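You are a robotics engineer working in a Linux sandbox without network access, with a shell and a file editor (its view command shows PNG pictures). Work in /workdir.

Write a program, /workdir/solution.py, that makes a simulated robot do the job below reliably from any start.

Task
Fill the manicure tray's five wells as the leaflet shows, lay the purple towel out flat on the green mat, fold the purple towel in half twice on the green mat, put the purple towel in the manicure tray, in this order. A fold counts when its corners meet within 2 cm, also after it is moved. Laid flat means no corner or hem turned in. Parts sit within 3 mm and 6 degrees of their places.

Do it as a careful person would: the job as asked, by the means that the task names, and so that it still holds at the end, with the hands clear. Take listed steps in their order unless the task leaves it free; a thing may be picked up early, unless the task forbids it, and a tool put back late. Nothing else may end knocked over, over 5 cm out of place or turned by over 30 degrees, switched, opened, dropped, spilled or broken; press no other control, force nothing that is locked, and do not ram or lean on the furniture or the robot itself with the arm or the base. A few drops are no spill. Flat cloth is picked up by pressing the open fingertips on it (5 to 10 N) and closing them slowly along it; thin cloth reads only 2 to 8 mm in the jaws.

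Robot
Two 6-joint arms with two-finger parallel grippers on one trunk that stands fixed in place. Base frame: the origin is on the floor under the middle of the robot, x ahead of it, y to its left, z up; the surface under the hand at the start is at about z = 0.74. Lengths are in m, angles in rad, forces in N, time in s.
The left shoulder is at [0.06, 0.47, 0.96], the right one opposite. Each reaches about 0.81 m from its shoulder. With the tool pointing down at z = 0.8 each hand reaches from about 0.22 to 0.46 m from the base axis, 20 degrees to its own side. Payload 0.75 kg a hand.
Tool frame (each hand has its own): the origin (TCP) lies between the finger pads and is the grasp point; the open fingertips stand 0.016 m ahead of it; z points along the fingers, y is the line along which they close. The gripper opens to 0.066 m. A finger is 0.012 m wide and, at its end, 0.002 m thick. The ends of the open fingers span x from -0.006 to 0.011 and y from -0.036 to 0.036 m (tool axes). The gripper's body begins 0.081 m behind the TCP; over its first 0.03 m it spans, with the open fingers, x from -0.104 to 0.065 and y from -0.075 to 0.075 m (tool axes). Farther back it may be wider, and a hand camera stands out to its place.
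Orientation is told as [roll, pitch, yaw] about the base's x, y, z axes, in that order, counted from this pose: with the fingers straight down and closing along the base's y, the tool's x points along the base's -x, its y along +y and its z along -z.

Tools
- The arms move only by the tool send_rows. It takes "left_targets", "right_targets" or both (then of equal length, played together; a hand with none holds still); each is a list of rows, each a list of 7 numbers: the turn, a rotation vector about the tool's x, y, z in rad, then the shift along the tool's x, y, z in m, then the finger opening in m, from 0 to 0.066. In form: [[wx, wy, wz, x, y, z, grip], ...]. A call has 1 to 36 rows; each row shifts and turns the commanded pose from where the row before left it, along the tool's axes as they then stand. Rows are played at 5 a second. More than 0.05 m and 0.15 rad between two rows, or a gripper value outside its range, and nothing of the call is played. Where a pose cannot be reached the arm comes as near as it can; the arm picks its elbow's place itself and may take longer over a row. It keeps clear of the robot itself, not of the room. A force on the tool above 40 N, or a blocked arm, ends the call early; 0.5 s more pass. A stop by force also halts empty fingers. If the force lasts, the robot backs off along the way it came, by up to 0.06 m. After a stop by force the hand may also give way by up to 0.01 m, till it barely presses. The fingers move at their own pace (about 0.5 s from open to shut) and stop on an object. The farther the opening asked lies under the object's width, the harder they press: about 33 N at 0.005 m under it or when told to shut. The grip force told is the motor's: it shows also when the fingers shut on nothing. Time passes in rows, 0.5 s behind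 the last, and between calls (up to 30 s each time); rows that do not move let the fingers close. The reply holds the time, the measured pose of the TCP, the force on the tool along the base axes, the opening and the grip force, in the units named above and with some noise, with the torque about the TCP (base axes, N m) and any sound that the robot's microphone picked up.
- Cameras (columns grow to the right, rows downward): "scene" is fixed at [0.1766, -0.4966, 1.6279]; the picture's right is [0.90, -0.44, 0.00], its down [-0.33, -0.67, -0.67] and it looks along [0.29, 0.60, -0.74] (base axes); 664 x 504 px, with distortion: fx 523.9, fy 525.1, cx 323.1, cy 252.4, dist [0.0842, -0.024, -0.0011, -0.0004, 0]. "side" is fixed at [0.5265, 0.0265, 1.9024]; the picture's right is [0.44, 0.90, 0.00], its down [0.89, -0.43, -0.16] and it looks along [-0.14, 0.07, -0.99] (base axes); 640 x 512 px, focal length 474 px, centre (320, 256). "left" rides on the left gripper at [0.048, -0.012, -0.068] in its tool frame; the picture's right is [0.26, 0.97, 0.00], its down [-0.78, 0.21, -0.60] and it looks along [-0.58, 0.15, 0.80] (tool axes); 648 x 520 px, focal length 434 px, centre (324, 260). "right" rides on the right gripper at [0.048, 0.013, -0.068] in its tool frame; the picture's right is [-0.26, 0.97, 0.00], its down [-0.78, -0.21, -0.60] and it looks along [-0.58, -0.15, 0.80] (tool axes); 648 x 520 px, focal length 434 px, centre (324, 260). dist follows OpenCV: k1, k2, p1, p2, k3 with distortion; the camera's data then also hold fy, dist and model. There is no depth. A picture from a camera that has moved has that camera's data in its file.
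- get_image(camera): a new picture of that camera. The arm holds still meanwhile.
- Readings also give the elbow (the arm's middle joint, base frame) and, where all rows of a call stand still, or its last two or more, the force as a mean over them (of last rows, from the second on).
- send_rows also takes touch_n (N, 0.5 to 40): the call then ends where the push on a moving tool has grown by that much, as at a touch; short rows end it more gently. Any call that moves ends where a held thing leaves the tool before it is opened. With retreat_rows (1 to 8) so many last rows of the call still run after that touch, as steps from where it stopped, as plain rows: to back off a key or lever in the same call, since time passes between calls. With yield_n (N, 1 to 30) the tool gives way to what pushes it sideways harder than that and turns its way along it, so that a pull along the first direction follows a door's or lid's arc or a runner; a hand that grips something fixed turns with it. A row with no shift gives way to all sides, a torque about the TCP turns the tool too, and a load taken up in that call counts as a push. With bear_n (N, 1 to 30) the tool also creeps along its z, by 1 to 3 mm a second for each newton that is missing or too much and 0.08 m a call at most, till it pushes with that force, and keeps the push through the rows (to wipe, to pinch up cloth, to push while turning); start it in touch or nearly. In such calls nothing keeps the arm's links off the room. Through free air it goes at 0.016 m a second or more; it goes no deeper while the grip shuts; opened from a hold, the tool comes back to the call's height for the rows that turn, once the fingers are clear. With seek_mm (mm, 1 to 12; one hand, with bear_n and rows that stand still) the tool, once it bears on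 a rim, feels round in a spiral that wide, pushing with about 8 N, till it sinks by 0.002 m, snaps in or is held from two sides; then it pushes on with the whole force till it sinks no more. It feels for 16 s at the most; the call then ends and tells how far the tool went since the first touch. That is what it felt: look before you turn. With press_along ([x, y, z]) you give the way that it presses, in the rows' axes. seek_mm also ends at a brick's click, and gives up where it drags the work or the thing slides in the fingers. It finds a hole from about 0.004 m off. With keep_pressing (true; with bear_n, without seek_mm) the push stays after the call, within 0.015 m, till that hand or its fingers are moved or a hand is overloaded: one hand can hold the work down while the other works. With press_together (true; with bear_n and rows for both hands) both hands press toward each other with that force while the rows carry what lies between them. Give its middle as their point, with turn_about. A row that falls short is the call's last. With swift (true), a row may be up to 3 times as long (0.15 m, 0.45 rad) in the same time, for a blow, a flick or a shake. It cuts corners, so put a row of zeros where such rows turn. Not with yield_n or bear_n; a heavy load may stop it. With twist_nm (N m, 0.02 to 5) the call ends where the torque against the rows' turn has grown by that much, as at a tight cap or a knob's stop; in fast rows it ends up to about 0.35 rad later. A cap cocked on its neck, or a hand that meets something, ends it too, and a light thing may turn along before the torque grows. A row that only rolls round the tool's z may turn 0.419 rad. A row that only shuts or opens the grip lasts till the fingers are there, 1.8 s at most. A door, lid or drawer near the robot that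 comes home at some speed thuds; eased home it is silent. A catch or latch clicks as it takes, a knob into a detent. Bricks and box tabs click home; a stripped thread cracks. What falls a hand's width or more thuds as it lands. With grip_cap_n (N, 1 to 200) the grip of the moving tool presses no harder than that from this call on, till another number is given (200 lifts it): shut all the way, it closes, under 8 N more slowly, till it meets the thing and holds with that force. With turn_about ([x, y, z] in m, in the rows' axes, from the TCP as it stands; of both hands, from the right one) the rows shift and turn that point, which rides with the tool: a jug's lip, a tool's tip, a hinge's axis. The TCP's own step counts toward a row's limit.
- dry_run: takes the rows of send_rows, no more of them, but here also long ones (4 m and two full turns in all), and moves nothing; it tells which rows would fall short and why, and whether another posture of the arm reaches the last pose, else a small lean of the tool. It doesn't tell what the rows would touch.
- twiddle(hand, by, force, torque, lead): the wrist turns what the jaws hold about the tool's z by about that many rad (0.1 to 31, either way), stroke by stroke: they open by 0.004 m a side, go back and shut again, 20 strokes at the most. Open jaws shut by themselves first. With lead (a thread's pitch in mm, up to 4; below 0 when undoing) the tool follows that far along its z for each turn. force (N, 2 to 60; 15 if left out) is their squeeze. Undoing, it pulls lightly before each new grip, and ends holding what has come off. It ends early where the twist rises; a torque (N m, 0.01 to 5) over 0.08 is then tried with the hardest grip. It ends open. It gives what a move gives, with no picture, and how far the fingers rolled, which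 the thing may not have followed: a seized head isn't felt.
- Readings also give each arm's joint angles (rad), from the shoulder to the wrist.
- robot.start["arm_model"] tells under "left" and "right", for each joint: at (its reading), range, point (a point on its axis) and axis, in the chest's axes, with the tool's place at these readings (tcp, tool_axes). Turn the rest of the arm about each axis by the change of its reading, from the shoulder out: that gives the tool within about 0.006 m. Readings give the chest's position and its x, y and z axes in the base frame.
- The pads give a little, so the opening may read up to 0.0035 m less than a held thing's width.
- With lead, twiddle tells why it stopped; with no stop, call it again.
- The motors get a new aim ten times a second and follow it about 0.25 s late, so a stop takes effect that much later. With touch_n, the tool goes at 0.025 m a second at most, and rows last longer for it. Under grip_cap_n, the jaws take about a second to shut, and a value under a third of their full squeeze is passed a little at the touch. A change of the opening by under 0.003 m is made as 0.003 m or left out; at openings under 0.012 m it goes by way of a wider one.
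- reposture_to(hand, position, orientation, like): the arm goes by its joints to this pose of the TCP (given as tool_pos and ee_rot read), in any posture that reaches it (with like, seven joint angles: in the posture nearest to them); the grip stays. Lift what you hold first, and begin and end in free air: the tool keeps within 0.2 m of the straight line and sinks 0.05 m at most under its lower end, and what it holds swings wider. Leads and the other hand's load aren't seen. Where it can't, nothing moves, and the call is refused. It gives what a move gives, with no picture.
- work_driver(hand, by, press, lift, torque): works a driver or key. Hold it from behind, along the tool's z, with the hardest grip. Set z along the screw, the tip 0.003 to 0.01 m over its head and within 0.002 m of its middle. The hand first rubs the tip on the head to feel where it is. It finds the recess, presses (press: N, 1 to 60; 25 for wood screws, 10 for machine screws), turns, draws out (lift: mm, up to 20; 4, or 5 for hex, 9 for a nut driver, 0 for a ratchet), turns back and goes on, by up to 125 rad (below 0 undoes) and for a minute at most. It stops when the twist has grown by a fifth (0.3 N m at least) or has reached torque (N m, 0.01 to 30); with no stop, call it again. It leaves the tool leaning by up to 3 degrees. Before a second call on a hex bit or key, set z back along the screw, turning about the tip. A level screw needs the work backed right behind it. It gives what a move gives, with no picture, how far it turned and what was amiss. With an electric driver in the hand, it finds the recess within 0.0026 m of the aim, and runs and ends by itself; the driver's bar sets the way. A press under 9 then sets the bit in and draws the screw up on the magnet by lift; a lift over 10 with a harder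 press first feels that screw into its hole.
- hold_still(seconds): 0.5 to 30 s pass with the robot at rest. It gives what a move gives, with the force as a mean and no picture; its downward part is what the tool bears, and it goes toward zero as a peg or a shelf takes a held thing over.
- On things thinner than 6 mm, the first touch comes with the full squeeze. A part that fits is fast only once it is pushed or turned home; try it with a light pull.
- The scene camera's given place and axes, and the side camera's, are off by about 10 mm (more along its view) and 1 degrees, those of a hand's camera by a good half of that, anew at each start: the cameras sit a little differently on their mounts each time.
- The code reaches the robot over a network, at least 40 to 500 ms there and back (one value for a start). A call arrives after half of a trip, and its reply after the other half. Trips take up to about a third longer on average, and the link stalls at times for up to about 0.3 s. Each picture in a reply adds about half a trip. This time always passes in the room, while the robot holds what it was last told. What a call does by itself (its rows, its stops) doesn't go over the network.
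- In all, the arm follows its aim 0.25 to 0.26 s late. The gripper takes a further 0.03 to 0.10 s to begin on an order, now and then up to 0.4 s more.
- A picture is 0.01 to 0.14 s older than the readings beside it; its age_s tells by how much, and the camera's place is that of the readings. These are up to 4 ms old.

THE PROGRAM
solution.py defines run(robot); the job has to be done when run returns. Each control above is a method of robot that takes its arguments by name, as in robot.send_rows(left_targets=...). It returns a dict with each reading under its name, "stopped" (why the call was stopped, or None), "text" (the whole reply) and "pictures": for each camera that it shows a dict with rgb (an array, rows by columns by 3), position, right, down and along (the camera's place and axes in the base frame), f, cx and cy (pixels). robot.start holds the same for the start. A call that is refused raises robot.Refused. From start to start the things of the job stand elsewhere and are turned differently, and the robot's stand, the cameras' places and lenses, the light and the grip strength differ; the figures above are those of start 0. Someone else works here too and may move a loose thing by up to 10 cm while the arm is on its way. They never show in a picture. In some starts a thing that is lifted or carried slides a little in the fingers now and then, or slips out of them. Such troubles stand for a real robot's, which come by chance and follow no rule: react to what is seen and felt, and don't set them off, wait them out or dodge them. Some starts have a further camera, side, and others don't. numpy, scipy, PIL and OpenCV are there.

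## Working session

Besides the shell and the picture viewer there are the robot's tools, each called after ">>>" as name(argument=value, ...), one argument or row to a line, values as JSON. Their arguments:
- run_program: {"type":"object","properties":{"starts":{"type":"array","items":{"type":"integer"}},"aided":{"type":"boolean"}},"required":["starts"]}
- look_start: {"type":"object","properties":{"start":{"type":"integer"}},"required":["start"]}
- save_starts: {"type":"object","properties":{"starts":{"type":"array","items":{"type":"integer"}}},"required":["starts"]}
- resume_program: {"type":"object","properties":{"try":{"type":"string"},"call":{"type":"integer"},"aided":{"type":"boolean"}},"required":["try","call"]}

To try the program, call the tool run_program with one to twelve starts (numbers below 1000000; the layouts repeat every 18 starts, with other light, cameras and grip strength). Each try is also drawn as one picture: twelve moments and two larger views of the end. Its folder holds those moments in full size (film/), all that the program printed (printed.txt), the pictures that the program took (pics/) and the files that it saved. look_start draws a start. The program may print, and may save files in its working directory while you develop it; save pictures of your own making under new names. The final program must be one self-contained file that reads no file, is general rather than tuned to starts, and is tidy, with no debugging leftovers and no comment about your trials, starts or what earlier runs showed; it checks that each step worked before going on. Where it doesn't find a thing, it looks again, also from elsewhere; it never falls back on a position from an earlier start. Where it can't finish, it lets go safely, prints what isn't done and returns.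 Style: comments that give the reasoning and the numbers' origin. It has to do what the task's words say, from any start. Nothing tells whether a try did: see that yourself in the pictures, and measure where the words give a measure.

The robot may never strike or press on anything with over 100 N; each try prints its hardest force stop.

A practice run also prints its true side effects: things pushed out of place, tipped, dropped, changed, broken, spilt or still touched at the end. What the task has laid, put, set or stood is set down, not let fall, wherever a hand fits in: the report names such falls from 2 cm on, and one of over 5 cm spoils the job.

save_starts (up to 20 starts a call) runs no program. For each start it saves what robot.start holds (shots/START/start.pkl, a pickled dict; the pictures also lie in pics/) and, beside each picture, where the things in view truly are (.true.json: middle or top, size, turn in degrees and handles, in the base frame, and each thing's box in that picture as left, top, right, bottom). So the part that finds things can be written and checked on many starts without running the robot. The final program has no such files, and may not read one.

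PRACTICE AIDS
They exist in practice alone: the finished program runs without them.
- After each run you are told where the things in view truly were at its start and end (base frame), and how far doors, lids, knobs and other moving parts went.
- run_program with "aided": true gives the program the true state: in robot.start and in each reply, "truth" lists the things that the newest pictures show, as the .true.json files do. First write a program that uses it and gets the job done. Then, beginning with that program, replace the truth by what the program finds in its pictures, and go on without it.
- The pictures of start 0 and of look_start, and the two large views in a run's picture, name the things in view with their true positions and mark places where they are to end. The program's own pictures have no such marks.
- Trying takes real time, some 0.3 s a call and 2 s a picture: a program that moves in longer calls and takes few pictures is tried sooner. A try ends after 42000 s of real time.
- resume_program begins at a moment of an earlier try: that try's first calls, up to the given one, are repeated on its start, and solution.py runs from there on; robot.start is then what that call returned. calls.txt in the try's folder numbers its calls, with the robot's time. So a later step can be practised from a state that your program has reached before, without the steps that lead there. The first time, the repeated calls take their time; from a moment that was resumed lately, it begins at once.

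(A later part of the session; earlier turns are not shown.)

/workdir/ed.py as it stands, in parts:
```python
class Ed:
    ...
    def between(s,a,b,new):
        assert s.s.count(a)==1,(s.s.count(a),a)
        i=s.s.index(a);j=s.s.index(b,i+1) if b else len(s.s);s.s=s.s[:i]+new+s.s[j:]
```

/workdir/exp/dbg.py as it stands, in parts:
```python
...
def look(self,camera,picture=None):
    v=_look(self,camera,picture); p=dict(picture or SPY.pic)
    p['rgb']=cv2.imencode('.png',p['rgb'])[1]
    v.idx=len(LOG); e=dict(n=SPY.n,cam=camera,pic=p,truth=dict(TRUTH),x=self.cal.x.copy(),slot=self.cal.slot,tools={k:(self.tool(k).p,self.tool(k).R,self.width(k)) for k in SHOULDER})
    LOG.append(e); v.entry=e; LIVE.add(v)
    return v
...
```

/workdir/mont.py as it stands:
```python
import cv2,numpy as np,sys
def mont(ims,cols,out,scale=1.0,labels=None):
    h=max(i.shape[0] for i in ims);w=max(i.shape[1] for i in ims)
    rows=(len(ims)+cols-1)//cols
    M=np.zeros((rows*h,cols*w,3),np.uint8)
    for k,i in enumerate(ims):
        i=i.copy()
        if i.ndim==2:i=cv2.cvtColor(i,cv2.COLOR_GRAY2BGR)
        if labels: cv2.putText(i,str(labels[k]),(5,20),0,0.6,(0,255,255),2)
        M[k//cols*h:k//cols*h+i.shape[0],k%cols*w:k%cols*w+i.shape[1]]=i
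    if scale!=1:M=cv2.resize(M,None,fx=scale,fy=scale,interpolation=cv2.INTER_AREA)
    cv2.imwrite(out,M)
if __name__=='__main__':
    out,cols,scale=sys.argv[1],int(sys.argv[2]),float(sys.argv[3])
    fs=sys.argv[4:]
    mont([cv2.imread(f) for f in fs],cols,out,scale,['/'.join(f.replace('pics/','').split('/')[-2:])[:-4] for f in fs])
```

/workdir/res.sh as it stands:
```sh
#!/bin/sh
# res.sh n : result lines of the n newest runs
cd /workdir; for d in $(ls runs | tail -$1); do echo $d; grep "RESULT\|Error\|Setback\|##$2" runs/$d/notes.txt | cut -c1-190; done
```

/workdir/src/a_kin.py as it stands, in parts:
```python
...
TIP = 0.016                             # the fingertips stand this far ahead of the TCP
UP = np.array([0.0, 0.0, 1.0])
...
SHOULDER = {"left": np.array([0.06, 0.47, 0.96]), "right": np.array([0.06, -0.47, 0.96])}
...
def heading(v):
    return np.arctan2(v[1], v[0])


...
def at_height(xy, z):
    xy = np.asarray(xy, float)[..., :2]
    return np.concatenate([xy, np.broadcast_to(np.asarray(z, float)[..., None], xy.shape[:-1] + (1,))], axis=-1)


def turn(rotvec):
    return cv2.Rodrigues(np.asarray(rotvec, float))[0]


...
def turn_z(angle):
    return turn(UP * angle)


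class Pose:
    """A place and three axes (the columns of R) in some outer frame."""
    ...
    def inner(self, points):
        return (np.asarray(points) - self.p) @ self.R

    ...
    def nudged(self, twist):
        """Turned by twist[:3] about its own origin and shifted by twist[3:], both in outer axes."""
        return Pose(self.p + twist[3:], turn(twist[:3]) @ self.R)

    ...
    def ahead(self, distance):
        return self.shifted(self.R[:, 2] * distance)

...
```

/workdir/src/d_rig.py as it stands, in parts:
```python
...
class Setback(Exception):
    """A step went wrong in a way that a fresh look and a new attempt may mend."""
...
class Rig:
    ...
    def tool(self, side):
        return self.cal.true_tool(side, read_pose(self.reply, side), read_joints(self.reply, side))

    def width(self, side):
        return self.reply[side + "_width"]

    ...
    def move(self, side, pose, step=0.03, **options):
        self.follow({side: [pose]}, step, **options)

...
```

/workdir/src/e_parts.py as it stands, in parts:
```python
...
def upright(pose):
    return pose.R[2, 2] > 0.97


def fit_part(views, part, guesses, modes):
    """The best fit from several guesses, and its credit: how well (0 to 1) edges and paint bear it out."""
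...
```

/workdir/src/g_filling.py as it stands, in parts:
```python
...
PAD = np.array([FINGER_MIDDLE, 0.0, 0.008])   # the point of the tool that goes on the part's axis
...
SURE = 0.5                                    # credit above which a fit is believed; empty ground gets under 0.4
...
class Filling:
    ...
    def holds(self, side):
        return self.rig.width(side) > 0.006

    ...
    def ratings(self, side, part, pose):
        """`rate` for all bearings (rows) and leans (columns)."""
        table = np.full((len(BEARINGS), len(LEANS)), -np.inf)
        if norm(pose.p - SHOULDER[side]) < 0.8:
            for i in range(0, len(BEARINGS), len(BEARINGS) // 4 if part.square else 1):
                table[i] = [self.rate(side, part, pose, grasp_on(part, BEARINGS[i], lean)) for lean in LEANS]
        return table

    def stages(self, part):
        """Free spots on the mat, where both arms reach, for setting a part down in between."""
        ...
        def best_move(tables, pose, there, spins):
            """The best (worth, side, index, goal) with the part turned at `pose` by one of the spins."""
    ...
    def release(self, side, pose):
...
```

```bash
cd /workdir && cat src/e_parts.py; grep -n "remover\|##\|hold" runs/015_start18/notes.txt | cut -c1-200 | head -30
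```

```text
# ======================================================================================
# The five parts, and finding them in pictures
# ======================================================================================

TRAY_TOP = LANDMARKS["tray"][2]
COMPARTMENT = ((-0.130, -0.12), (0.068, 0.12))   # for the towel, in the tray's frame
TRAY_FLOOR = 0.006                               # of that compartment
WELL_X, WELL_FLOOR = 0.1027, 0.008               # the row of wells


def circle(count):
    return towards((np.arange(count) + 0.5) * 2 * np.pi / count).T


class Part:
    """A part as a stack of convex pieces. Its frame stands in its foot, x pointing at the label."""

    def __init__(self, name, paint, well_y, profiles, grip_z, painted=-1, square=False, label=None):
        """All lengths in mm. `profiles` holds (height, radius) rows for each piece, top piece first;
        `painted` tells which piece has the paint; `label` is (from z, to z, half its angle)."""
        self.name, self.paint, self.square = name, paint, square
        self.profiles = [np.array(profile) / 1000 for profile in profiles]
        ring = 0.88 * np.sign(circle(16)) + 0.12 * circle(16) if square else circle(32)   # rounded corners
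        self.solids = [np.vstack([at_height(ring * r, z) for z, r in profile]) for profile in self.profiles]
        self.skin = np.vstack([at_height(ring[::len(ring) // 8] * r, z) for profile in self.profiles
                               for a, b in zip(profile, profile[1:]) for z, r in np.linspace(a, b, 3)])
        self.height, self.radius = np.vstack(self.profiles).max(axis=0)
        self.grip_z = grip_z / 1000
        # The fingertips reach TIP below the grip point and meet the widest place there.
        rising = np.vstack(self.profiles[::-1])
        self.grip_width = 2 * np.interp(self.grip_z - TIP, rising[:, 0], rising[:, 1])
        self.label = label and (label[0] / 1000, label[1] / 1000, label[2])
        # The leaflet shows the labels facing the towel's compartment.
        self.well = Pose([WELL_X, well_y / 1000, WELL_FLOOR], turn_z(np.pi))
        heights, radii = self.profiles[painted].T
        radius, (low, high) = radii.max(), heights[radii == radii.max()]
        self.middle = UP * (low + high) / 2
        self.within = at_height(circle(12)[np.arange(12) * 5 % 12] * 0.6 * radius,
                                self.middle[2] + np.linspace(-0.42, 0.42, 12) * (high - low))
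        # From straight above, the paint shows only in a ring round the cap.
        self.swatches = np.vstack([self.within, at_height(circle(6) * 0.88 * radius, high)])

    def distance(self, points):
        radial = np.abs(points[:, :2]).max(axis=1) if self.square else norm(points[:, :2])
        flat = np.c_[radial, points[:, 2]]
        return np.min([box_distance(flat, (-1, profile[0, 0]), profile.max(axis=0)[::-1])
                       for profile in self.profiles], axis=0)


# In the order of the leaflet's steps, each with the well that the leaflet gives it.
# The shapes are measured in close-up pictures.
REMOVER = ([(82, 10.5), (98, 10.5), (99, 9.7)], [(0, 17), (1, 17.8), (72, 17.8), (82, 10.5)])
JAR = ([(39.9, 19.3), (40, 19.3)], [(0, 22.1), (24, 22.6), (38, 22.6), (39.9, 20.8)])
POLISH = ([(37, 7.9), (69, 6.4), (70, 5.7)], [(0, 13.5), (1, 14.4), (29, 14.4), (37, 8)])
PARTS = (Part("remover bottle", "blue", 99.8, REMOVER, 66, label=(28, 60, 1.31)),
         Part("nail buffer", "orange", 49.3, ([(0, 12.2), (89.8, 12.2)],), 74, square=True),
         Part("cream jar", "mint", -3.2, JAR, 38, painted=0),
         Part("red polish", "red", -56.2, POLISH, 59, label=(14.5, 26, 0.80)),
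         Part("pink polish", "pink", -103.2, POLISH, 59, label=(14.5, 26, 0.80)))


def turn_wells_forward(views, place):
    """Of the four ways round that the nearly square tray may lie, the one whose wells show.

    An empty well is darker than the wood round it, and a filled one is not wood at all.
    """
    inside, outside = (np.vstack([part.well.p[:2] + circle(12) * (part.radius + beyond) for part in PARTS])
                       for beyond in (-0.003, 0.006))
    shifts = Grid((-0.02, -0.02), (0.021, 0.021), 0.003).xy.reshape(-1, 1, 2)
    best = (-np.inf, None)
    for yaw in place[2] + np.arange(4) * np.pi / 2:
        score = 0
        for view in views:
            wood = np.where(view.paint("wood") & ~view.hidden, np.log(view.value + 0.02), np.nan)
            pixels = [view.project(at_height(spots @ turn_z(yaw)[:2, :2].T + place[:2] + shifts, TABLE_Z + TRAY_TOP))
                      for spots in (outside, inside)]
            step = np.nan_to_num(sample(wood, pixels[0]) - sample(wood, pixels[1])) * view.shows(pixels[0])
            score = score + np.clip(step, -0.3, 0.3).sum(axis=1)
        if score.max() > best[0]:
            best = (score.max(), np.r_[place[:2] + shifts[score.argmax(), 0], wrap(yaw)])
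    return best[1]


def rim(view, part, pose):
    """Points (in the part's frame) round its pieces' outlines in a view, with their outward normals."""
    points, normals, in_front = [], [], []
    for corners in part.solids:
        pixels = view.project(pose.outer(corners))
        ring = cv2.convexHull(pixels.astype(np.float32), returnPoints=False)[:, 0]
        ring = np.r_[ring, ring[0]]
        sides = np.diff(pixels[ring], axis=0)
        run = np.r_[0, np.cumsum(norm(sides))]
        count = 96 // len(part.solids)
        along = np.interp((np.arange(count) + 0.5) * run[-1] / count, run, np.arange(len(run)))
        i = np.minimum(along.astype(int), len(sides) - 1)
        spots = corners[ring[i]] + (along - i)[:, None] * (corners[ring[i + 1]] - corners[ring[i]])
        seen = view.project(pose.outer(spots))
        sunk = np.all(np.abs(view.tray.inner(pose.outer(spots))) < LANDMARKS["tray"] * [0.5, 0.5, 1], axis=1)
        keep = view.shows(seen, 6) & ~(sunk & upright(pose))
        for cover in in_front:
            keep &= hull_gap(seen, cover) > 1
        points.append(spots[keep])
        normals.append(-left_of(unit(sides[i]))[keep])
        in_front.append(pixels)
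    return np.vstack(points), np.vstack(normals)


def edge_strength(view, pixels, normals):
    """How clearly (0 to 1) the colour changes across each pixel along its normal."""
    before, after = (sample(view.rgb, pixels + sign * normals) + 0.04 for sign in (-1, 1))
    bright = [colour.sum(axis=-1, keepdims=True) for colour in (before, after)]
    # Tint counts for more than brightness, which shadows change too.
    step = np.hypot(8 * norm(after / bright[1] - before / bright[0]), np.log(bright[1] / bright[0])[..., 0])
    return step / (step + 0.25) * view.shows(pixels)


TRIAL_STEPS = np.random.default_rng(0).normal(size=(3000, 8)) * np.linspace(0, 1.5, 3000)[:, None] ** 0.5


def fit_outline(views, part, guess, modes):
    """The pose near `guess` at which a part's outline lies on edges in the views.

    Each row of `modes` is a twist by which the guess may well be off. Also returns the share
    of the outline that found an edge.
    """
    modes = np.asarray(modes, float)
    off, support, ticks = np.zeros(len(modes)), 0.0, np.arange(-30, 31)
    # Rounds of random search, each narrower, settle which edges are meant; least squares finish.
    for breadth in (1.0, 0.4, 0.15, 0, 0):
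        pose = guess.nudged(off @ modes)
        rates, strengths, noises = [], [], []
        for view in views:
            points, normals = rim(view, part, pose)
            pixels = view.project(pose.outer(points))
            moved = [view.project(pose.nudged(0.01 * mode).outer(points)) - pixels for mode in modes]
            rate = (np.array(moved) * normals).sum(axis=-1).T / 0.01
            noise = np.hypot(0.5, 0.0004 / view.pixel_size(pose.p))   # pixels; includes the camera's play
            tick = np.maximum(0.08 * breadth * norm(rate), 0.12 * noise)
            where = pixels[:, None] + (tick[:, None] * ticks)[..., None] * normals[:, None]
            strengths.append(edge_strength(view, where, (np.maximum(tick, 1)[:, None] * normals)[:, None]))
            rates.append(rate / tick[:, None])
            noises.append(noise / tick)
        if sum(map(len, rates)) < 12:
            return guess, 0.0
        rates, strengths, noises = np.vstack(rates), np.vstack(strengths), np.concatenate(noises)
        rows = np.arange(len(rates))
        if breadth:
            trials = TRIAL_STEPS[:, :len(modes)] * breadth
            reached = np.clip(np.round(trials @ rates.T).astype(int), ticks[0], ticks[-1]) - ticks[0]
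            scores = ndimage.gaussian_filter1d(strengths, 1.5, axis=1)[rows, reached].sum(axis=1)
            off = off + trials[np.argmax(scores - 0.5 * ((off + trials) ** 2).sum(axis=1))]
            continue
        peaks = strengths == ndimage.maximum_filter1d(strengths, 13, axis=1)
        nearest = np.argmax(peaks * strengths / (1 + (ticks / (2 * noises[:, None])) ** 2), axis=1)
        errors, clear = ticks[nearest] / noises, strengths[rows, nearest]
        slopes = rates / noises[:, None]
        weighted = slopes.T * (0.3 * clear / (1 + (errors / 2) ** 2) ** 2)
        off = off + np.linalg.solve(weighted @ slopes + np.eye(len(off)), weighted @ errors - off)
        support = np.mean((np.abs(errors) < 2.2) & (clear > 0.17))
    return guess.nudged(off @ modes), float(support)


def loose_modes(shift, spin=0.0, tilt=0.0):
    """Modes for fit_outline of a thing that rests on the table."""
    modes = np.diag([tilt, tilt, spin, shift, shift, 0.001 + 0.02 * tilt])
    return modes[modes.any(axis=1)]


def painted_share(views, masks, points, fewest=2):
    """For each point, the share of the views showing it (`fewest` at least) in which it has the paint."""
    votes = seen = 0
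    for view, mask in zip(views, masks):
        pixels = view.project(points)
        shown = view.shows(pixels)
        votes, seen = votes + shown * sample(mask.view(np.uint8), pixels), seen + shown
    return votes / np.maximum(seen, fewest)


def best_views(views, point, count):
    """The nearest views that show a point."""
    showing = [view for view in views if view.shows(view.project([point]), 15)[0]]
    return sorted(showing, key=lambda view: view.pixel_size(point))[:count]


def upright(pose):
    return pose.R[2, 2] > 0.97


def fit_part(views, part, guesses, modes):
    """The best fit from several guesses, and its credit: how well (0 to 1) edges and paint bear it out."""
    pose, support = max((fit_outline(views, part, guess, modes) for guess in guesses), key=lambda fit: fit[1])
    views = [view for view in views if view.shows(view.project(pose.outer(part.swatches))).any()]
    if not views:
        return pose, support
    share = painted_share(views, [view.paint(part.paint) for view in views], pose.outer(part.swatches), 1)
    # A label, a cap or a glint may take up much of the paint, so the best spots count.
    return pose, support * min(1.0, np.sort(share)[-3:].mean() / 0.45)


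def fit_resting(views, part, guess, shift):
    """Fit a part that stands or lies within about `shift` of a guess, turned any way."""
    if not upright(guess):
        return fit_part(views, part, [guess], loose_modes(shift, 0.15, 0.1))
    spins = np.arange(5) * np.pi / 10 if part.square else [0.0]
    return fit_part(views, part, [Pose(guess.p, guess.R @ turn_z(spin)) for spin in spins],
                    loose_modes(shift, 0.12 * part.square))


def search_part(views, part, spots):
    """The likeliest pose of a part that stands or lies on one of the spots, and its credit."""
    masks = [cv2.medianBlur(view.paint(part.paint).view(np.uint8), 3) > 0 for view in views]
    standing = Pose(np.zeros(3), np.eye(3))
    lying = [turn_z(yaw) @ turn([0, np.pi / 2, 0]) for yaw in np.arange(16) * np.pi / 8]
    postures = [standing] + [Pose(UP * part.radius - R @ part.middle, R) for R in lying]
    round_about = at_height(circle(8) * (1.5 * part.radius + 0.006), 0.0)
    best = (0.0, None)
    for kinds in (postures[:1], postures[1:]):
        lift = kinds[0].outer(part.middle)
        share = painted_share(views, masks, spots + lift)
        likely = spots[np.argsort(-share)[:1500]]
        # A wide patch of the same colour is something else.
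        spill = painted_share(views, masks, likely[:, None] + lift + round_about).mean(axis=1)
        scores = np.array([painted_share(views, masks, likely[:, None] + posture.outer(part.within)).mean(axis=1)
                           for posture in kinds]) - 0.6 * spill
        for _ in range(3 if len(kinds) == 1 else 4):
            kind, spot = np.unravel_index(scores.argmax(), scores.shape)
            if scores[kind, spot] < 0.1:
                break
            alike = np.abs(wrap(np.arange(len(kinds)) - kind, len(kinds))) < 6
            scores[np.ix_(alike, norm(likely - likely[spot]) < 0.03)] = 0
            guess = kinds[kind].shifted(likely[spot])
            pose, credit = fit_resting(best_views(views, guess.outer(part.middle), 4), part, guess, 0.004)
            credit *= 1.0 if upright(guess) else 0.9   # likelier to be standing than to have fallen over
            if credit > best[0]:
                best = (credit, pose)
        if best[0] > 0.65:
            break
    return best[1], best[0]


def read_label(views, part, pose):
    """By how much a standing bottle's label is turned from its frame's x, and how sure that is (rad)."""
    low, high, half = part.label
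    ring = circle(240)
    angles = heading(ring.T)
    votes = np.zeros(len(ring))
    # Three rows on the label, and one each just below and above it, where the paint runs all round.
    heights = np.r_[low + np.array([0.1, 0.5, 0.9]) * (high - low), low - 0.003, high + 0.002]
    for view in best_views(views, pose.outer(part.middle), 6):
        own, support = fit_outline([view], part, pose, loose_modes(0.001))
        pixels = view.project(own.outer([at_height(ring * part.radius, z) for z in heights]))
        facing = ring @ unit(own.inner(view.pose.p) - UP * high)[:2]
        # At a grazing angle the gloss makes the paint look as pale as the label.
        clear = (facing > 0.33) & view.shows(pixels).all(axis=0) & (support > 0.45)
        clear &= sample(view.paint(part.paint).view(np.uint8), pixels[3:]).min(axis=0) > 0.5
        sat = sample(view.sat, pixels)
        paleness = 1 - sat[:3].mean(axis=0) / (0.6 * sat[3:].mean(axis=0) + 1e-3)
        votes += clear * np.clip(2 * paleness, -1, 1) * (facing * 0.001 / view.pixel_size(pose.p)) ** 2
    scores = (np.abs(wrap(angles[:, None] - angles)) < half) @ votes
    plausible = scores > scores.max() - 0.5
    middle = heading(ring[plausible].mean(axis=0))
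    return middle, np.abs(wrap(angles[plausible] - middle)).max()
1:[40 95s v30] locate remover bottle [325.2 473.6 739.3] [0.95] err [ 0.2 -0.3 -0.2] yaw 2 tilt 0/0
6:[50 116s v32] ## remover bottle: the move was stopped: stopped in row 3 (left hand): the held thing left the tool; the commanded pose is now the measured one
8:[60 135s v34] hold [0.57] w 19.7 [-11.6   0.7  70.2] miss [ 1.5 -0.8  1.6 -1.4 -1.3 -3.4] err [-0.9  0.3 25.8] yaw -4 tilt 2/0
10:[62 140s v34] ## remover bottle: the move was stopped: stopped in row 8 (left hand): the force on the tool passed its limit at 43 N (the readings are from after the stop); the commanded pose is now
21:[73 159s v36] hold [0.57] w 19.7 [-5.7  0.8 69.3] miss [ 0.6 -1.  -1.   0.  -1.2  1.2] err [ 0.8 -1.7 25.4] yaw -4 tilt 5/6
39:[102 226s v50] locate remover bottle [364.9  96.3 760.6] [0.98] err [ 0.5 -0.7 -0.4] yaw 91 tilt 90/90
40:[102 226s v50] ## remover bottle: no way to take hold of it was found
47:[110 247s v52] locate remover bottle [364.8  96.3 760.7] [0.98] err [ 0.5 -0.7 -0.3] yaw 88 tilt 90/90
48:[110 247s v52] ## remover bottle: no way to take hold of it was found
55:[118 268s v54] locate remover bottle [364.8  96.3 760.7] [1.0] err [ 0.5 -0.7 -0.2] yaw 93 tilt 90/90
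56:[118 268s v54] ## remover bottle: no way to take hold of it was found
63:[126 289s v56] locate remover bottle [364.8  96.1 760.7] [0.96] err [ 0.6 -0.9 -0.4] yaw -84 tilt 90/90
64:[126 289s v56] ## remover bottle: no way to take hold of it was found
71:[134 310s v58] locate remover bottle [364.8  96.3 760.7] [0.98] err [ 0.6 -0.7 -0.3] yaw -88 tilt 90/90
72:[134 310s v58] ## remover bottle: no way to take hold of it was found
79:[142 330s v60] locate remover bottle [364.8  96.4 760.9] [1.0] err [ 0.5 -0.6 -0.2] yaw -83 tilt 90/90
80:[142 330s v60] ## remover bottle: no way to take hold of it was found
87:[150 352s v62] locate remover bottle [364.7  96.3 760.8] [1.0] err [ 0.5 -0.7 -0.2] yaw -90 tilt 90/90
88:[150 352s v62] ## remover bottle: no way to take hold of it was found
95:[158 373s v64] locate remover bottle [364.8  96.3 760.8] [0.98] err [ 0.6 -0.7 -0.3] yaw 86 tilt 90/90
96:[158 373s v64] ## remover bottle: no way to take hold of it was found
103:[166 394s v66] locate remover bottle [364.7  96.3 760.7] [0.99] err [ 0.5 -0.8 -0.3] yaw 92 tilt 90/90
104:[166 394s v66] ## remover bottle: no way to take hold of it was found
111:[174 415s v68] locate remover bottle [364.7  96.2 760.6] [1.0] err [ 0.6 -0.8 -0.3] yaw 97 tilt 90/90
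112:[174 415s v68] ## remover bottle: no way to take hold of it was found
119:[182 436s v70] locate remover bottle [364.7  96.4 760.8] [1.0] err [ 0.5 -0.6  0. ] yaw 97 tilt 90/90
120:[182 436s v70] ## remover bottle: no way to take hold of it was found
127:[190 456s v72] locate remover bottle [364.7  96.5 760.8] [0.99] err [ 0.5 -0.5 -0.1] yaw 94 tilt 90/90
128:[190 456s v72] ## remover bottle: no way to take hold of it was found
135:[198 477s v74] locate remover bottle [364.7  96.3 760.7] [0.98] err [ 0.6 -0.8 -0.3] yaw 92 tilt 90/90
```

```bash
cd /workdir && sed -n 1,40p runs/015_start18/notes.txt | cut -c1-260; cat show.py | head -30; C=1 python3 show.py 4 0.5 015_18 30:36 48:50
```

```text
[40 95s v30] locate remover bottle [325.2 473.6 739.3] [0.95] err [ 0.2 -0.3 -0.2] yaw 2 tilt 0/0
[40 95s v30] plan left lean -0.2 [611.7 654.9 748. ]
[43 106s v31] expect [0.96] miss [ 5.7 11.2 -7.  -1.3 -0.2 -4.1]
[48 112s v32] expect [1.0] miss [-0.8 -3.7  1.1  0.6  0.7  0.4]
[50 116s v32] !! send_rows stopped in row 3 (left hand): the held thing left the tool; the commanded pose is now the measured one {'stopped in row 3 (left hand)': 'the held thing left the tool; the commanded pose is now the measured one'}
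[50 116s v32] ## remover bottle: the move was stopped: stopped in row 3 (left hand): the held thing left the tool; the commanded pose is now the measured one
[54 121s v32] plan left lean -0.2 [380.  80. 743.]
[60 135s v34] hold [0.57] w 19.7 [-11.6   0.7  70.2] miss [ 1.5 -0.8  1.6 -1.4 -1.3 -3.4] err [-0.9  0.3 25.8] yaw -4 tilt 2/0
[62 140s v34] !! send_rows stopped in row 8 (left hand): the force on the tool passed its limit at 43 N (the readings are from after the stop); the commanded pose is now the measured one {'stops so far': '1, the hardest at 43 N', 'stopped in row 8 (left hand)'
[62 140s v34] ## remover bottle: the move was stopped: stopped in row 8 (left hand): the force on the tool passed its limit at 43 N (the readings are from after the stop); the commanded pose is now the measured one
[63 142s v34] !! send_rows None {'stops so far': '1, the hardest at 43 N'}
[64 143s v34] !! reposture_to None {'stops so far': '1, the hardest at 43 N'}
[65 144s v34] !! send_rows None {'stops so far': '1, the hardest at 43 N'}
[66 145s v34] !! send_rows None {'stops so far': '1, the hardest at 43 N'}
[66 145s v34] plan left lean -0.2 [380.  80. 743.]
[67 151s v34] !! send_rows None {'stops so far': '1, the hardest at 43 N'}
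[68 153s v34] !! send_rows None {'stops so far': '1, the hardest at 43 N'}
[69 156s v34] !! send_rows None {'stops so far': '1, the hardest at 43 N'}
[70 158s v34] !! send_rows None {'stops so far': '1, the hardest at 43 N'}
[71 159s v34] !! send_rows None {'stops so far': '1, the hardest at 43 N'}
[73 159s v36] hold [0.57] w 19.7 [-5.7  0.8 69.3] miss [ 0.6 -1.  -1.   0.  -1.2  1.2] err [ 0.8 -1.7 25.4] yaw -4 tilt 5/6
[74 162s v36] !! send_rows None {'stops so far': '1, the hardest at 43 N'}
[75 164s v36] !! send_rows None {'stops so far': '1, the hardest at 43 N'}
[75 164s v36] release miss [ 44.9  41.   -4.6  -8.1   7.4 -27.8] tray [510.8 554.   18.5]
[76 166s v36] !! send_rows None {'stops so far': '1, the hardest at 43 N'}
[77 169s v36] !! send_rows None {'stops so far': '1, the hardest at 43 N'}
[78 170s v36] !! send_rows None {'stops so far': '1, the hardest at 43 N'}
[79 173s v36] !! send_rows None {'stops so far': '1, the hardest at 43 N'}
[80 176s v36] !! send_rows None {'stops so far': '1, the hardest at 43 N'}
[82 180s v37] !! send_rows None {'stops so far': '1, the hardest at 43 N'}
[83 180s v38] sweep
[84 186s v38] !! send_rows None {'stops so far': '1, the hardest at 43 N'}
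[87 191s v40] !! send_rows None {'stops so far': '1, the hardest at 43 N'}
[90 197s v42] !! send_rows None {'stops so far': '1, the hardest at 43 N'}
[93 202s v44] !! send_rows None {'stops so far': '1, the hardest at 43 N'}
[98 216s v48] !! send_rows None {'stops so far': '1, the hardest at 43 N'}
[99 221s v48] !! send_rows None {'stops so far': '1, the hardest at 43 N'}
[101 226s v49] !! send_rows None {'stops so far': '1, the hardest at 43 N'}
[102 226s v50] locate remover bottle [364.9  96.3 760.6] [0.98] err [ 0.5 -0.7 -0.4] yaw 91 tilt 90/90
[102 226s v50] ## remover bottle: no way to take hold of it was found
"""show.py run cols scale idx... : logged views with overlays"""
import sys,os
from dev import *
G={};exec(lib(),G);globals().update({k:v for k,v in G.items() if k[:2]!='__'})
def draw(v):
    e=v.e;im=v.bgr.copy()
    fr={k:Pose(at_height(e['x'][e['slot'][k]],.74),turn_z(e['x'][e['slot'][k]][2])) for k in LANDMARKS}
    if os.environ.get('T'):
        mark_landmark(v,'tray',fr['tray'],.12)
        if 'tray' in v.marks: dots(im,v.project(v.pose.outer(v.marks['tray'])),(0,0,255),1)
        P=np.vstack([fr['tray'].outer(rect(np.zeros(3),LANDMARKS['tray'],0,.022,60))]+[fr['tray'].outer(at_height(p.well.p[:2]+(circle(4)*1.414 if p.square else circle(24))*(p.radius+.002),.022)) for p in PARTS])
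        dots(im,v.project(P),(255,255,0),1)
    if 'fit' in e:
        p=PARTS[e['fit'][0]];P=Pose(*e['fit'][1:3]);dots(im,v.project(P.outer(rim(v,p,P)[0])),(0,255,255),1)
    for pts,col in e.get('pts',[]): dots(im,v.project(np.array(pts)),col,3 if len(pts)<10 else 1)
    if os.environ.get('C') and 'purple towel' in e['truth']:
        for k,q in enumerate(v.project(np.array(e['truth']['purple towel']['own_corners']))):
            dots(im,q,(0,255,0),2);cv2.putText(im,str(k),tuple(np.clip(q+4,-99,999).astype(int).tolist()),0,.6,(0,255,0),2)
    return im
if __name__=='__main__':
    if os.path.exists('v/m.png'): os.remove('v/m.png')
    ims=[];lab=[]
    for a in sys.argv[3:]:
        if '_' in a: V=views_of(a.replace('_','_start'),G);r=a;continue
        for i in (range(*map(int,a.split(':'))) if ':' in a else [int(a)]):
            ims.append(draw(V[i]));lab.append(f'{r} {i} {V.log[i]["cam"]}')
    mont(ims,int(sys.argv[1]),'v/m.png',float(sys.argv[2]),lab)
```

View /workdir/v/m.png

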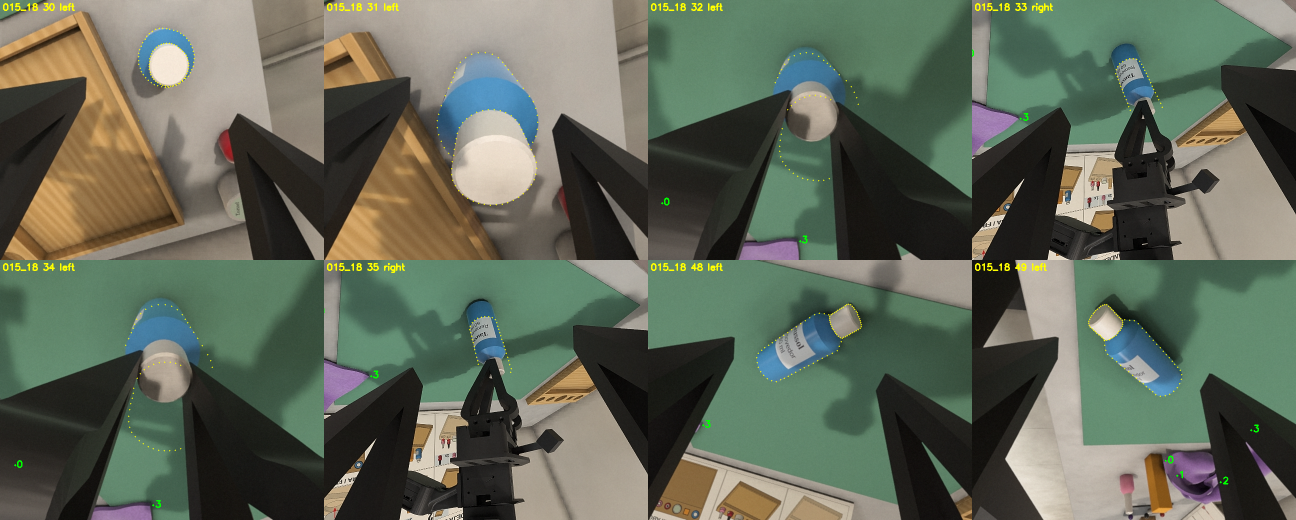

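```bash
cd /workdir && cat runs/015_start*/notes.txt | grep -o "hold \[[0-9.]*\]" | sort | uniq -c | awk '{printf "%s:%s ",$3,$1}'; echo
python3 - <<'EOF'
from ed import Ed
with Ed('e_parts.py') as r:
    r('''        # The fingertips reach TIP below the grip point and meet the widest place there.
        rising = np.vstack(self.profiles[::-1])
        self.grip_width = 2 * np.interp(self.grip_z - TIP, rising[:, 0], rising[:, 1])
''','''        self.grip_width = self.width_at(self.grip_z - TIP)   # the fingertips meet the widest place
''')
    r('''    def distance(self, points):
        radial''','''    def width_at(self, z):
        return 2 * np.interp(z, *np.vstack(self.profiles[::-1]).T)

    def distance(self, points):
        radial''')
with Ed('g_filling.py') as r:
    r('''# from the part's axis. The strong leans reach far wells and stand a fallen part up again.
''','''# from the part's axis. The strong leans reach far wells and stand a fallen part up again; those
# beyond 1 rad only serve to move one as it lies.
''')
    r('-0.82, -0.97])','-0.82, -0.97, -1.25, -1.57, 1.57, 1.9, 2.2])')
    r('''                self.label_known.discard(part)
            rise =''','''                self.label_known.discard(part)
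            if side in self.bench.loads:
                self.bench.loads[side] = (self.bench.loads[side][0], self.possible_holds(side)[0])
            rise =''')
    r('''    # ---- finding ----
''','''    def possible_holds(self, side):
        """The held part's poses in the tool's frame, slid down ever farther, that agree with the jaws' opening."""
        part, held = self.bench.loads[side]
        tips = np.arange(min(held.inner(PAD)[2], part.height) + PAD[2] - TIP, part.height, 0.006)
        misfit = np.abs(part.width_at(tips) - self.rig.width(side))
        return [held.ahead(tips[0] - tip) for tip in tips[misfit < misfit.min() + 0.005]]

    # ---- finding ----
''')
    r('''        if best[0] == -np.inf:
            raise Setback("no way to take hold of it was found")
''','''        if best[0] < -50:   # it lies so that it cannot be stood up, and has to be laid another way round first
            for stage in self.stages(part)[:2]:
                at_stage = {side: self.ratings(side, part, stage) for side in SHOULDER}
                for posture in lying_postures(part)[::2]:
                    there = {side: self.ratings(side, part, stage @ posture) for side in SHOULDER}
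                    first = best_move(now, stage @ posture, there, range(count))
                    onward = best_move(there, stage, at_stage, range(count))[0]
                    best = max(best, (first[0] + onward, *first[1:]), key=lambda move: move[0])
        if best[0] == -np.inf:
            raise Setback("no way to take hold of it was found")
''')
    r('''        part, held = self.bench.loads[side]
        views = [self.rig.look(camera) for camera in SHOULDER]
''','''        part, holds = self.bench.loads[side][0], self.possible_holds(side)
        views = [self.rig.look(camera) for camera in SHOULDER]
''')
    r("        guess = tool @ held\n","        guess = tool @ holds[0]\n")
    r.between("        if credit < SURE:\n            guesses","        if credit > 0.4:\n            self.bench.loads",'''        if credit < 0.75:   # a true fit mostly gets more, so it may have slid or swung farther
            guesses = [(tool @ held).nudged(np.r_[swing * y, np.cross(swing * y, tool.R @ (held.p - PAD))])
                       for swing in (0, -0.2, 0.2, -0.4, 0.4) for held in holds]
            farther = fit_part(views, part, guesses, modes)
            if farther[1] > credit + 0.1:
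                pose, credit = farther
''')
    r('''        self.release(side, Pose(at_height(pose.p, goal.p[2]), turn_z(heading(pose.R[:, 0]))))
''','''        self.release(side, Pose(at_height(pose.p, goal.p[2]), turn_z(heading(pose.R[:, 0])) if upright(goal) else pose.R))
''')
with Ed('e_parts.py') as r:
    r('''def search_part(views, part, spots):''','''def lying_postures(part):
    """The part on its side at the origin, pointing in each of 16 directions."""
    axes = [turn_z(yaw) @ turn([0, np.pi / 2, 0]) for yaw in np.arange(16) * np.pi / 8]
    return [Pose(UP * part.radius - R @ part.middle, R) for R in axes]


def search_part(views, part, spots):''')
    r.between("    standing = Pose(np.zeros(3), np.eye(3))\n","    round_about = at_height",'')
    r("for kinds in (postures[:1], postures[1:]):","for kinds in ([Pose(np.zeros(3), np.eye(3))], lying_postures(part)):")
EOF
cat ed.py; grep -n "credit < 0.75" -A12 src/g_filling.py; cat exp/mock.py
```

```text
[0.54]:1 [0.57]:3 [0.61]:1 [0.62]:1 [0.64]:1 [0.65]:2 [0.67]:1 [0.68]:1 [0.69]:2 [0.6]:1 [0.71]:1 [0.77]:1 [0.78]:2 [0.79]:1 [0.81]:1 [0.82]:1 [0.83]:2 [0.84]:1 [0.85]:7 [0.86]:2 [0.87]:5 [0.88]:3 [0.89]:6 [0.8]:8 [0.91]:5 [0.92]:2 [0.93]:5 [0.94]:4 [0.95]:5 [0.96]:8 [0.97]:9 [0.98]:7 [0.99]:7 [0.9]:6 [1.0]:15 
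class Ed:
    def __init__(s,f): s.f='/workdir/src/'+f; s.s=open(s.f).read()
    def __enter__(s): return s
    def __exit__(s,t,*a):
        if t is None: open(s.f,'w').write(s.s)
    def __call__(s,a,b):
        assert s.s.count(a)==1,(s.s.count(a),a)
        s.s=s.s.replace(a,b)
    def between(s,a,b,new):
        assert s.s.count(a)==1,(s.s.count(a),a)
        i=s.s.index(a);j=s.s.index(b,i+1) if b else len(s.s);s.s=s.s[:i]+new+s.s[j:]
330:        if credit < 0.75:   # a true fit mostly gets more, so it may have slid or swung farther
331-            guesses = [(tool @ held).nudged(np.r_[swing * y, np.cross(swing * y, tool.R @ (held.p - PAD))])
332-                       for swing in (0, -0.2, 0.2, -0.4, 0.4) for held in holds]
333-            farther = fit_part(views, part, guesses, modes)
334-            if farther[1] > credit + 0.1:
335-                pose, credit = farther
336-        if credit > 0.4:
337-            self.bench.loads[side] = (part, tool.inv() @ pose)
338-        return tool @ self.bench.loads[side][1]
339-
340-    def put(self, side, part, direct=True):
341-        """Carry the held part to its well, or to a stage on the way, and set it down there."""
342-        bench = self.bench
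from dev import *
import time,sys,traceback
exec(lib());ATTEMPTS=1
np.set_printoptions(precision=3,suppress=True,linewidth=200)
class Fake:
    class Refused(Exception): pass
    def __init__(s,st):
        s.start=st;s.r={k:v for k,v in st.items() if k!='pictures'};s.p={k:read_pose(st,k) for k in SHOULDER};s.t=0;s.worst={};s.tag=''
    def send_rows(s,**kw):
        n=0;T={k:kw[k+'_targets'] for k in SHOULDER if k+'_targets' in kw};n=len(next(iter(T.values())))
        tag='/'.join(f.name for f in traceback.extract_stack()[1:-3])[-45:]
        for i in range(n):
            for k in T:
                r=np.array(T[k][i]);assert norm(r[:3])<=.15 and norm(r[3:6])<=.05 and 0<=r[6]<=.066,r
                q0=joints_for(k,s.p[k]);s.p[k]=s.p[k]@Pose(r[3:6],turn(r[:3]));s.r[k+'_width']=max(r[6],.003)
                q=joints_for(k,s.p[k])
                for nm,val,lim in(('room',B.room(k,s.p[k],r[6],['tray'],True),.004),('jump',-abs(q-q0).max(),-.7),('reach',reachable(k,s.p[k],-.004,RESERVE+.01)*1.,.5),('apart',B.apart(k,s.p[k],s.p[OTHER[k]]),.04)):
                    if val<lim: s.worst[nm,k,tag]=min(s.worst.get((nm,k,tag),9),round(float(val),3))
                s.r[k+'_joint angles']=np.insert(q,2,0);s.r[k+'_tool_pos']=s.p[k].p;s.r[k+'_ee_rot']=Rotation.from_matrix(s.p[k].R@DOWN_POSE).as_euler('xyz')
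        s.t+=n/5+.6;s.r['stopped']=None;return dict(s.r)
    def get_image(s,camera): return s.start
def shape(P):
    f=Footprint.__new__(Footprint);f.views=[];f.z=MAT_Z;f.grid=Grid(*WORK_AREA,.002);m=np.zeros(f.grid.shape,np.uint8)
    cv2.fillPoly(m,[f.grid.cells(np.array(P)).round().astype(np.int32)],1);f.mask=m>0;f.area=m.sum()*4e-6;f.middle=f.grid.xy[f.mask].mean(0);f.outline=f.grid.points(outlines(f.mask,1.)[0][0]);return f
def box(x0,x1,y0,y1): return shape([[x0,y0],[x1,y0],[x1,y1],[x0,y1]])
Bench.register=lambda s,v:True
for st_i in map(int,os.environ['S'].split()):
    st,seen=load(st_i);rb=Fake(st);rig=Rig(rb);B=Bench(rig);t0=time.time()
    mx,my=seen['green matT']['top'][:2];tr=seen['manicure tray']
    rig.cal.put('mat',np.array([mx,my,0]));rig.cal.put('tray',np.r_[tr['centre'][:2],np.radians(tr['yaw'])])
    B.places={p:B.tray@p.well for p in PARTS}
    T=Towel(B);T.last_seen=np.array(seen['purple towel']['centre']);far=min(mx+.146,.685);y=my-.01;e=max(my-.08,.05);sg=(-1)**st_i
    W=np.array([[.06,.24],[-.15,.05],[-.11,.01],[-.17,-.07],[.06,-.22]])*[1,sg]+[mx,.04]
    Footprint.hem_share=lambda s,a,b:float(min(norm(a-W[3]),norm(b-W[3]))<.02 or s.area>.1)
    c=B.tray.outer([[x,yy,0] for x,yy in((-.105,-.1),(.043,-.1),(.043,.1),(-.105,.1))])[:,:2]
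    Q=[shape(np.array(seen['purple towel']['corners'])[:,:2]),shape(W),box(far-.26,far,y-.198,y+.198),box(far-.293,far,y-.198,y+.198),box(far-.293,far-.147,y-.198,y+.198),box(far-.293,far-.147,e,e+.2),shape(c)]
    x=mx-.11
    Q2=[shape([[x,.03*g],[x-.08,-.07*g],[x,-.25*g],[x+.08,-.07*g]]) for g in(1,-1)]+[box(far-.293,far-.147,e,e+.2)]*3
    def see(spots,d=.4,z=0): T.hands.glance(np.array(spots),[],d);return Q.pop(0)
    def see_end(p,r): T.hands.glance(round_about(p,r),[],.28);return Q2.pop(0)
    T.see=see;T.see_end=see_end;L=[.36,.47];h0=T.hang
    def hang(k):
        try:h0(k)
        except Setback as ex: assert 'hang' in str(ex),ex
        return L.pop(0)
    T.hang=hang
    try: T.stow(T.fold_across(T.fold_lengthwise(T.lay_flat())))
    except Exception: print(traceback.format_exc()[-700:])
    print('start',st_i,mx,my,'t %.0f cpu %.0f'%(rb.t,time.time()-t0))
    for k,v in rb.worst.items(): print('   ',*k,v)
```

```bash
cd /workdir && cat zoom.py dev.py; ./res.sh 8; python3 zoom.py 4 0.06 037_5 13:0 14:0 18:0 19:0 038_5 13:0 14:0 18:0 19:0
```

```text
"""zoom.py cols halfsize_m run idx:corner ... : crops round true corners"""
import sys,os
from dev import *
G={};exec(lib(),G);globals().update({k:v for k,v in G.items() if k[:2]!='__'})
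ims=[];lab=[];H=float(sys.argv[2]);S=int(os.environ.get('S',400))
for a in sys.argv[3:]:
    if '_' in a: V=views_of(a.replace('_','_start'),G);r=a;continue
    i,k=map(int,a.split(':'));v=V[i];C=np.array(v.e['truth']['purple towel']['own_corners'])
    c=v.project(C[k:k+1])[0];h=H/v.pixel_size(C[k]);s=S/2/h
    M=np.array([[s,0,S/2-s*c[0]],[0,s,S/2-s*c[1]]]);im=cv2.warpAffine(v.bgr,M,(S,S),flags=cv2.INTER_CUBIC)
    im=(255*(im/255.)**.75).astype(np.uint8)
    for j,q in enumerate(v.project(C)*s+M[:,2]): dots(im,q,(0,255,0),2)
    for pts,col in v.e.get('pts',[]):
        if len(pts)<10: dots(im,v.project(np.array(pts))*s+M[:,2],col,2)
    ims.append(im);lab.append(f'{r} {i}')
mont(ims,int(sys.argv[1]),'v/m.png',1,lab)
import json,pickle,cv2,numpy as np
from mont import mont
def load(s):
    st=pickle.load(open(f'shots/{s}/start.pkl','rb'))
    seen={}
    for c in st['pictures']:
        for t in json.load(open(f'shots/{s}/pics/000_{c}.true.json'))['things']:
            seen[t['name']+('T' if 'top' in t else '')]=t
    return st,seen
def loadpic(path):
    p=json.load(open(path[:-4]+'.json')); p={k:(np.array(v) if isinstance(v,list) else v) for k,v in p.items()}
    p['rgb']=cv2.imread(path)[:,:,::-1].copy(); return p
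def proj(p,P):
    R=np.array([p['right'],p['down'],p['along']]); X=(np.array(P)-p['position'])@R.T
    x=X[:,:2]/X[:,2:]
    if 'dist' in p:
        k1,k2,p1,p2,k3=p['dist']; r2=(x**2).sum(1,keepdims=True)
        x=x*(1+k1*r2+k2*r2**2)
    return x*[p['f'],p.get('fy',p['f'])]+[p['cx'],p['cy']],X[:,2]
def rect(c,size,yaw,z,n=40):
    a=np.radians(yaw);R=np.array([[np.cos(a),-np.sin(a)],[np.sin(a),np.cos(a)]])
    C=np.array([[1,1],[1,-1],[-1,-1],[-1,1],[1,1]])*np.array(size[:2])/2@R.T+c[:2]
    P=np.vstack([np.linspace(C[i],C[i+1],n) for i in range(4)])
    return np.c_[P,np.full(len(P),z)]
import glob,os
def lib():
    return ''.join(open(f).read() for f in sorted(glob.glob('/workdir/src/*.py')))
def views_of(run,G):
    L=pickle.load(open(f'/workdir/runs/{run}/log.pkl','rb'))
    class A:
        log=L
        def __len__(s):return len(L)
        def __getitem__(s,i):
            e=L[i];p=dict(e['pic']);p['rgb']=cv2.imdecode(p['rgb'],1)
            v=G['View'](e['cam'],p,e['gains']);v.pose=G['Pose'](*e['pose']);v.hidden=np.unpackbits(e['hidden'])[:v.shape[0]*v.shape[1]].reshape(v.shape)>0
            v.joints=e["joints"];x=e["x"][e["slot"]["tray"]];v.tray=G["Pose"]([x[0],x[1],.74],G["turn_z"](x[2]));v.e=e;v.bgr=p['rgb'][:,:,::-1].copy();v.idx=i;return v
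    return A()
def dots(im,P,c=(0,0,255),r=1):
    for q in np.reshape(P,(-1,2)): cv2.circle(im,tuple(np.clip(np.round(q),-1e4,1e4).astype(int).tolist()),r,c,-1)
    return im
034_start5
    raise Setback("that part of the towel is out of reach")
<run_path>.Setback: that part of the towel is out of reach
035_start5
[27 636s v11] RESULT fold1 356,334,9 363,-59,9 375,-85,12 351,308,13 open 0.51 top 24
[46 678s v15] RESULT fold2 spread 28 [ 6  1 22] [-8 13  8] [  1 -14  13] [ 1  1 16] turn 6
[66 721s v20] RESULT stow spread 27 [ 5  0 22] [-3 14  6] [  0 -13   8] [-2  0 15] turn 2
036_start5
[27 636s v11] RESULT fold1 361,330,8 371,-62,8 377,-82,16 352,312,11 open 0.52 top 20
[46 678s v15] RESULT fold2 spread 21 [ 5 -2 27] [-3 12  8] [ 0 -9 12] [-2 -2 17] turn 3
[66 721s v20] RESULT stow spread 26 [ 2 -8 21] [ 2 18  6] [-2 -6  7] [-3 -4 13] turn 2
037_start5
[26 633s v11] RESULT fold1 349,331,9 357,-63,9 351,-69,18 349,323,13 open 0.51 top 18
[45 673s v15] RESULT fold2 spread 23 [ 2  7 28] [-3  6  8] [-9  0 16] [ 11 -12  23] turn 0
[65 713s v20] RESULT stow spread 27 [ 2  1 24] [ 0 11  6] [-13   0  11] [ 11 -13  16] turn 0
038_start5
[26 631s v11] RESULT fold1 353,328,9 360,-65,10 352,-68,17 352,324,14 open 0.5 top 29
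[45 671s v15] RESULT fold2 spread 24 [ 3  6 25] [-1  5  9] [-9  3 15] [  8 -13  19] turn 2
[65 714s v20] RESULT stow spread 27 [ 2  1 26] [-4 11  7] [-8  1 14] [ 11 -13  12] turn 1
039_start5
[26 635s v11] RESULT fold1 367,337,10 359,-56,7 353,-69,19 351,323,10 open 0.51 top 22
040_start5
[29 638s v13] RESULT fold1 354,331,10 361,-62,10 378,-84,15 350,308,13 open 0.52 top 26
041_start5
[27 635s v11] RESULT fold1 350,333,10 359,-61,7 355,-76,17 347,318,12 open 0.51 top 28
```

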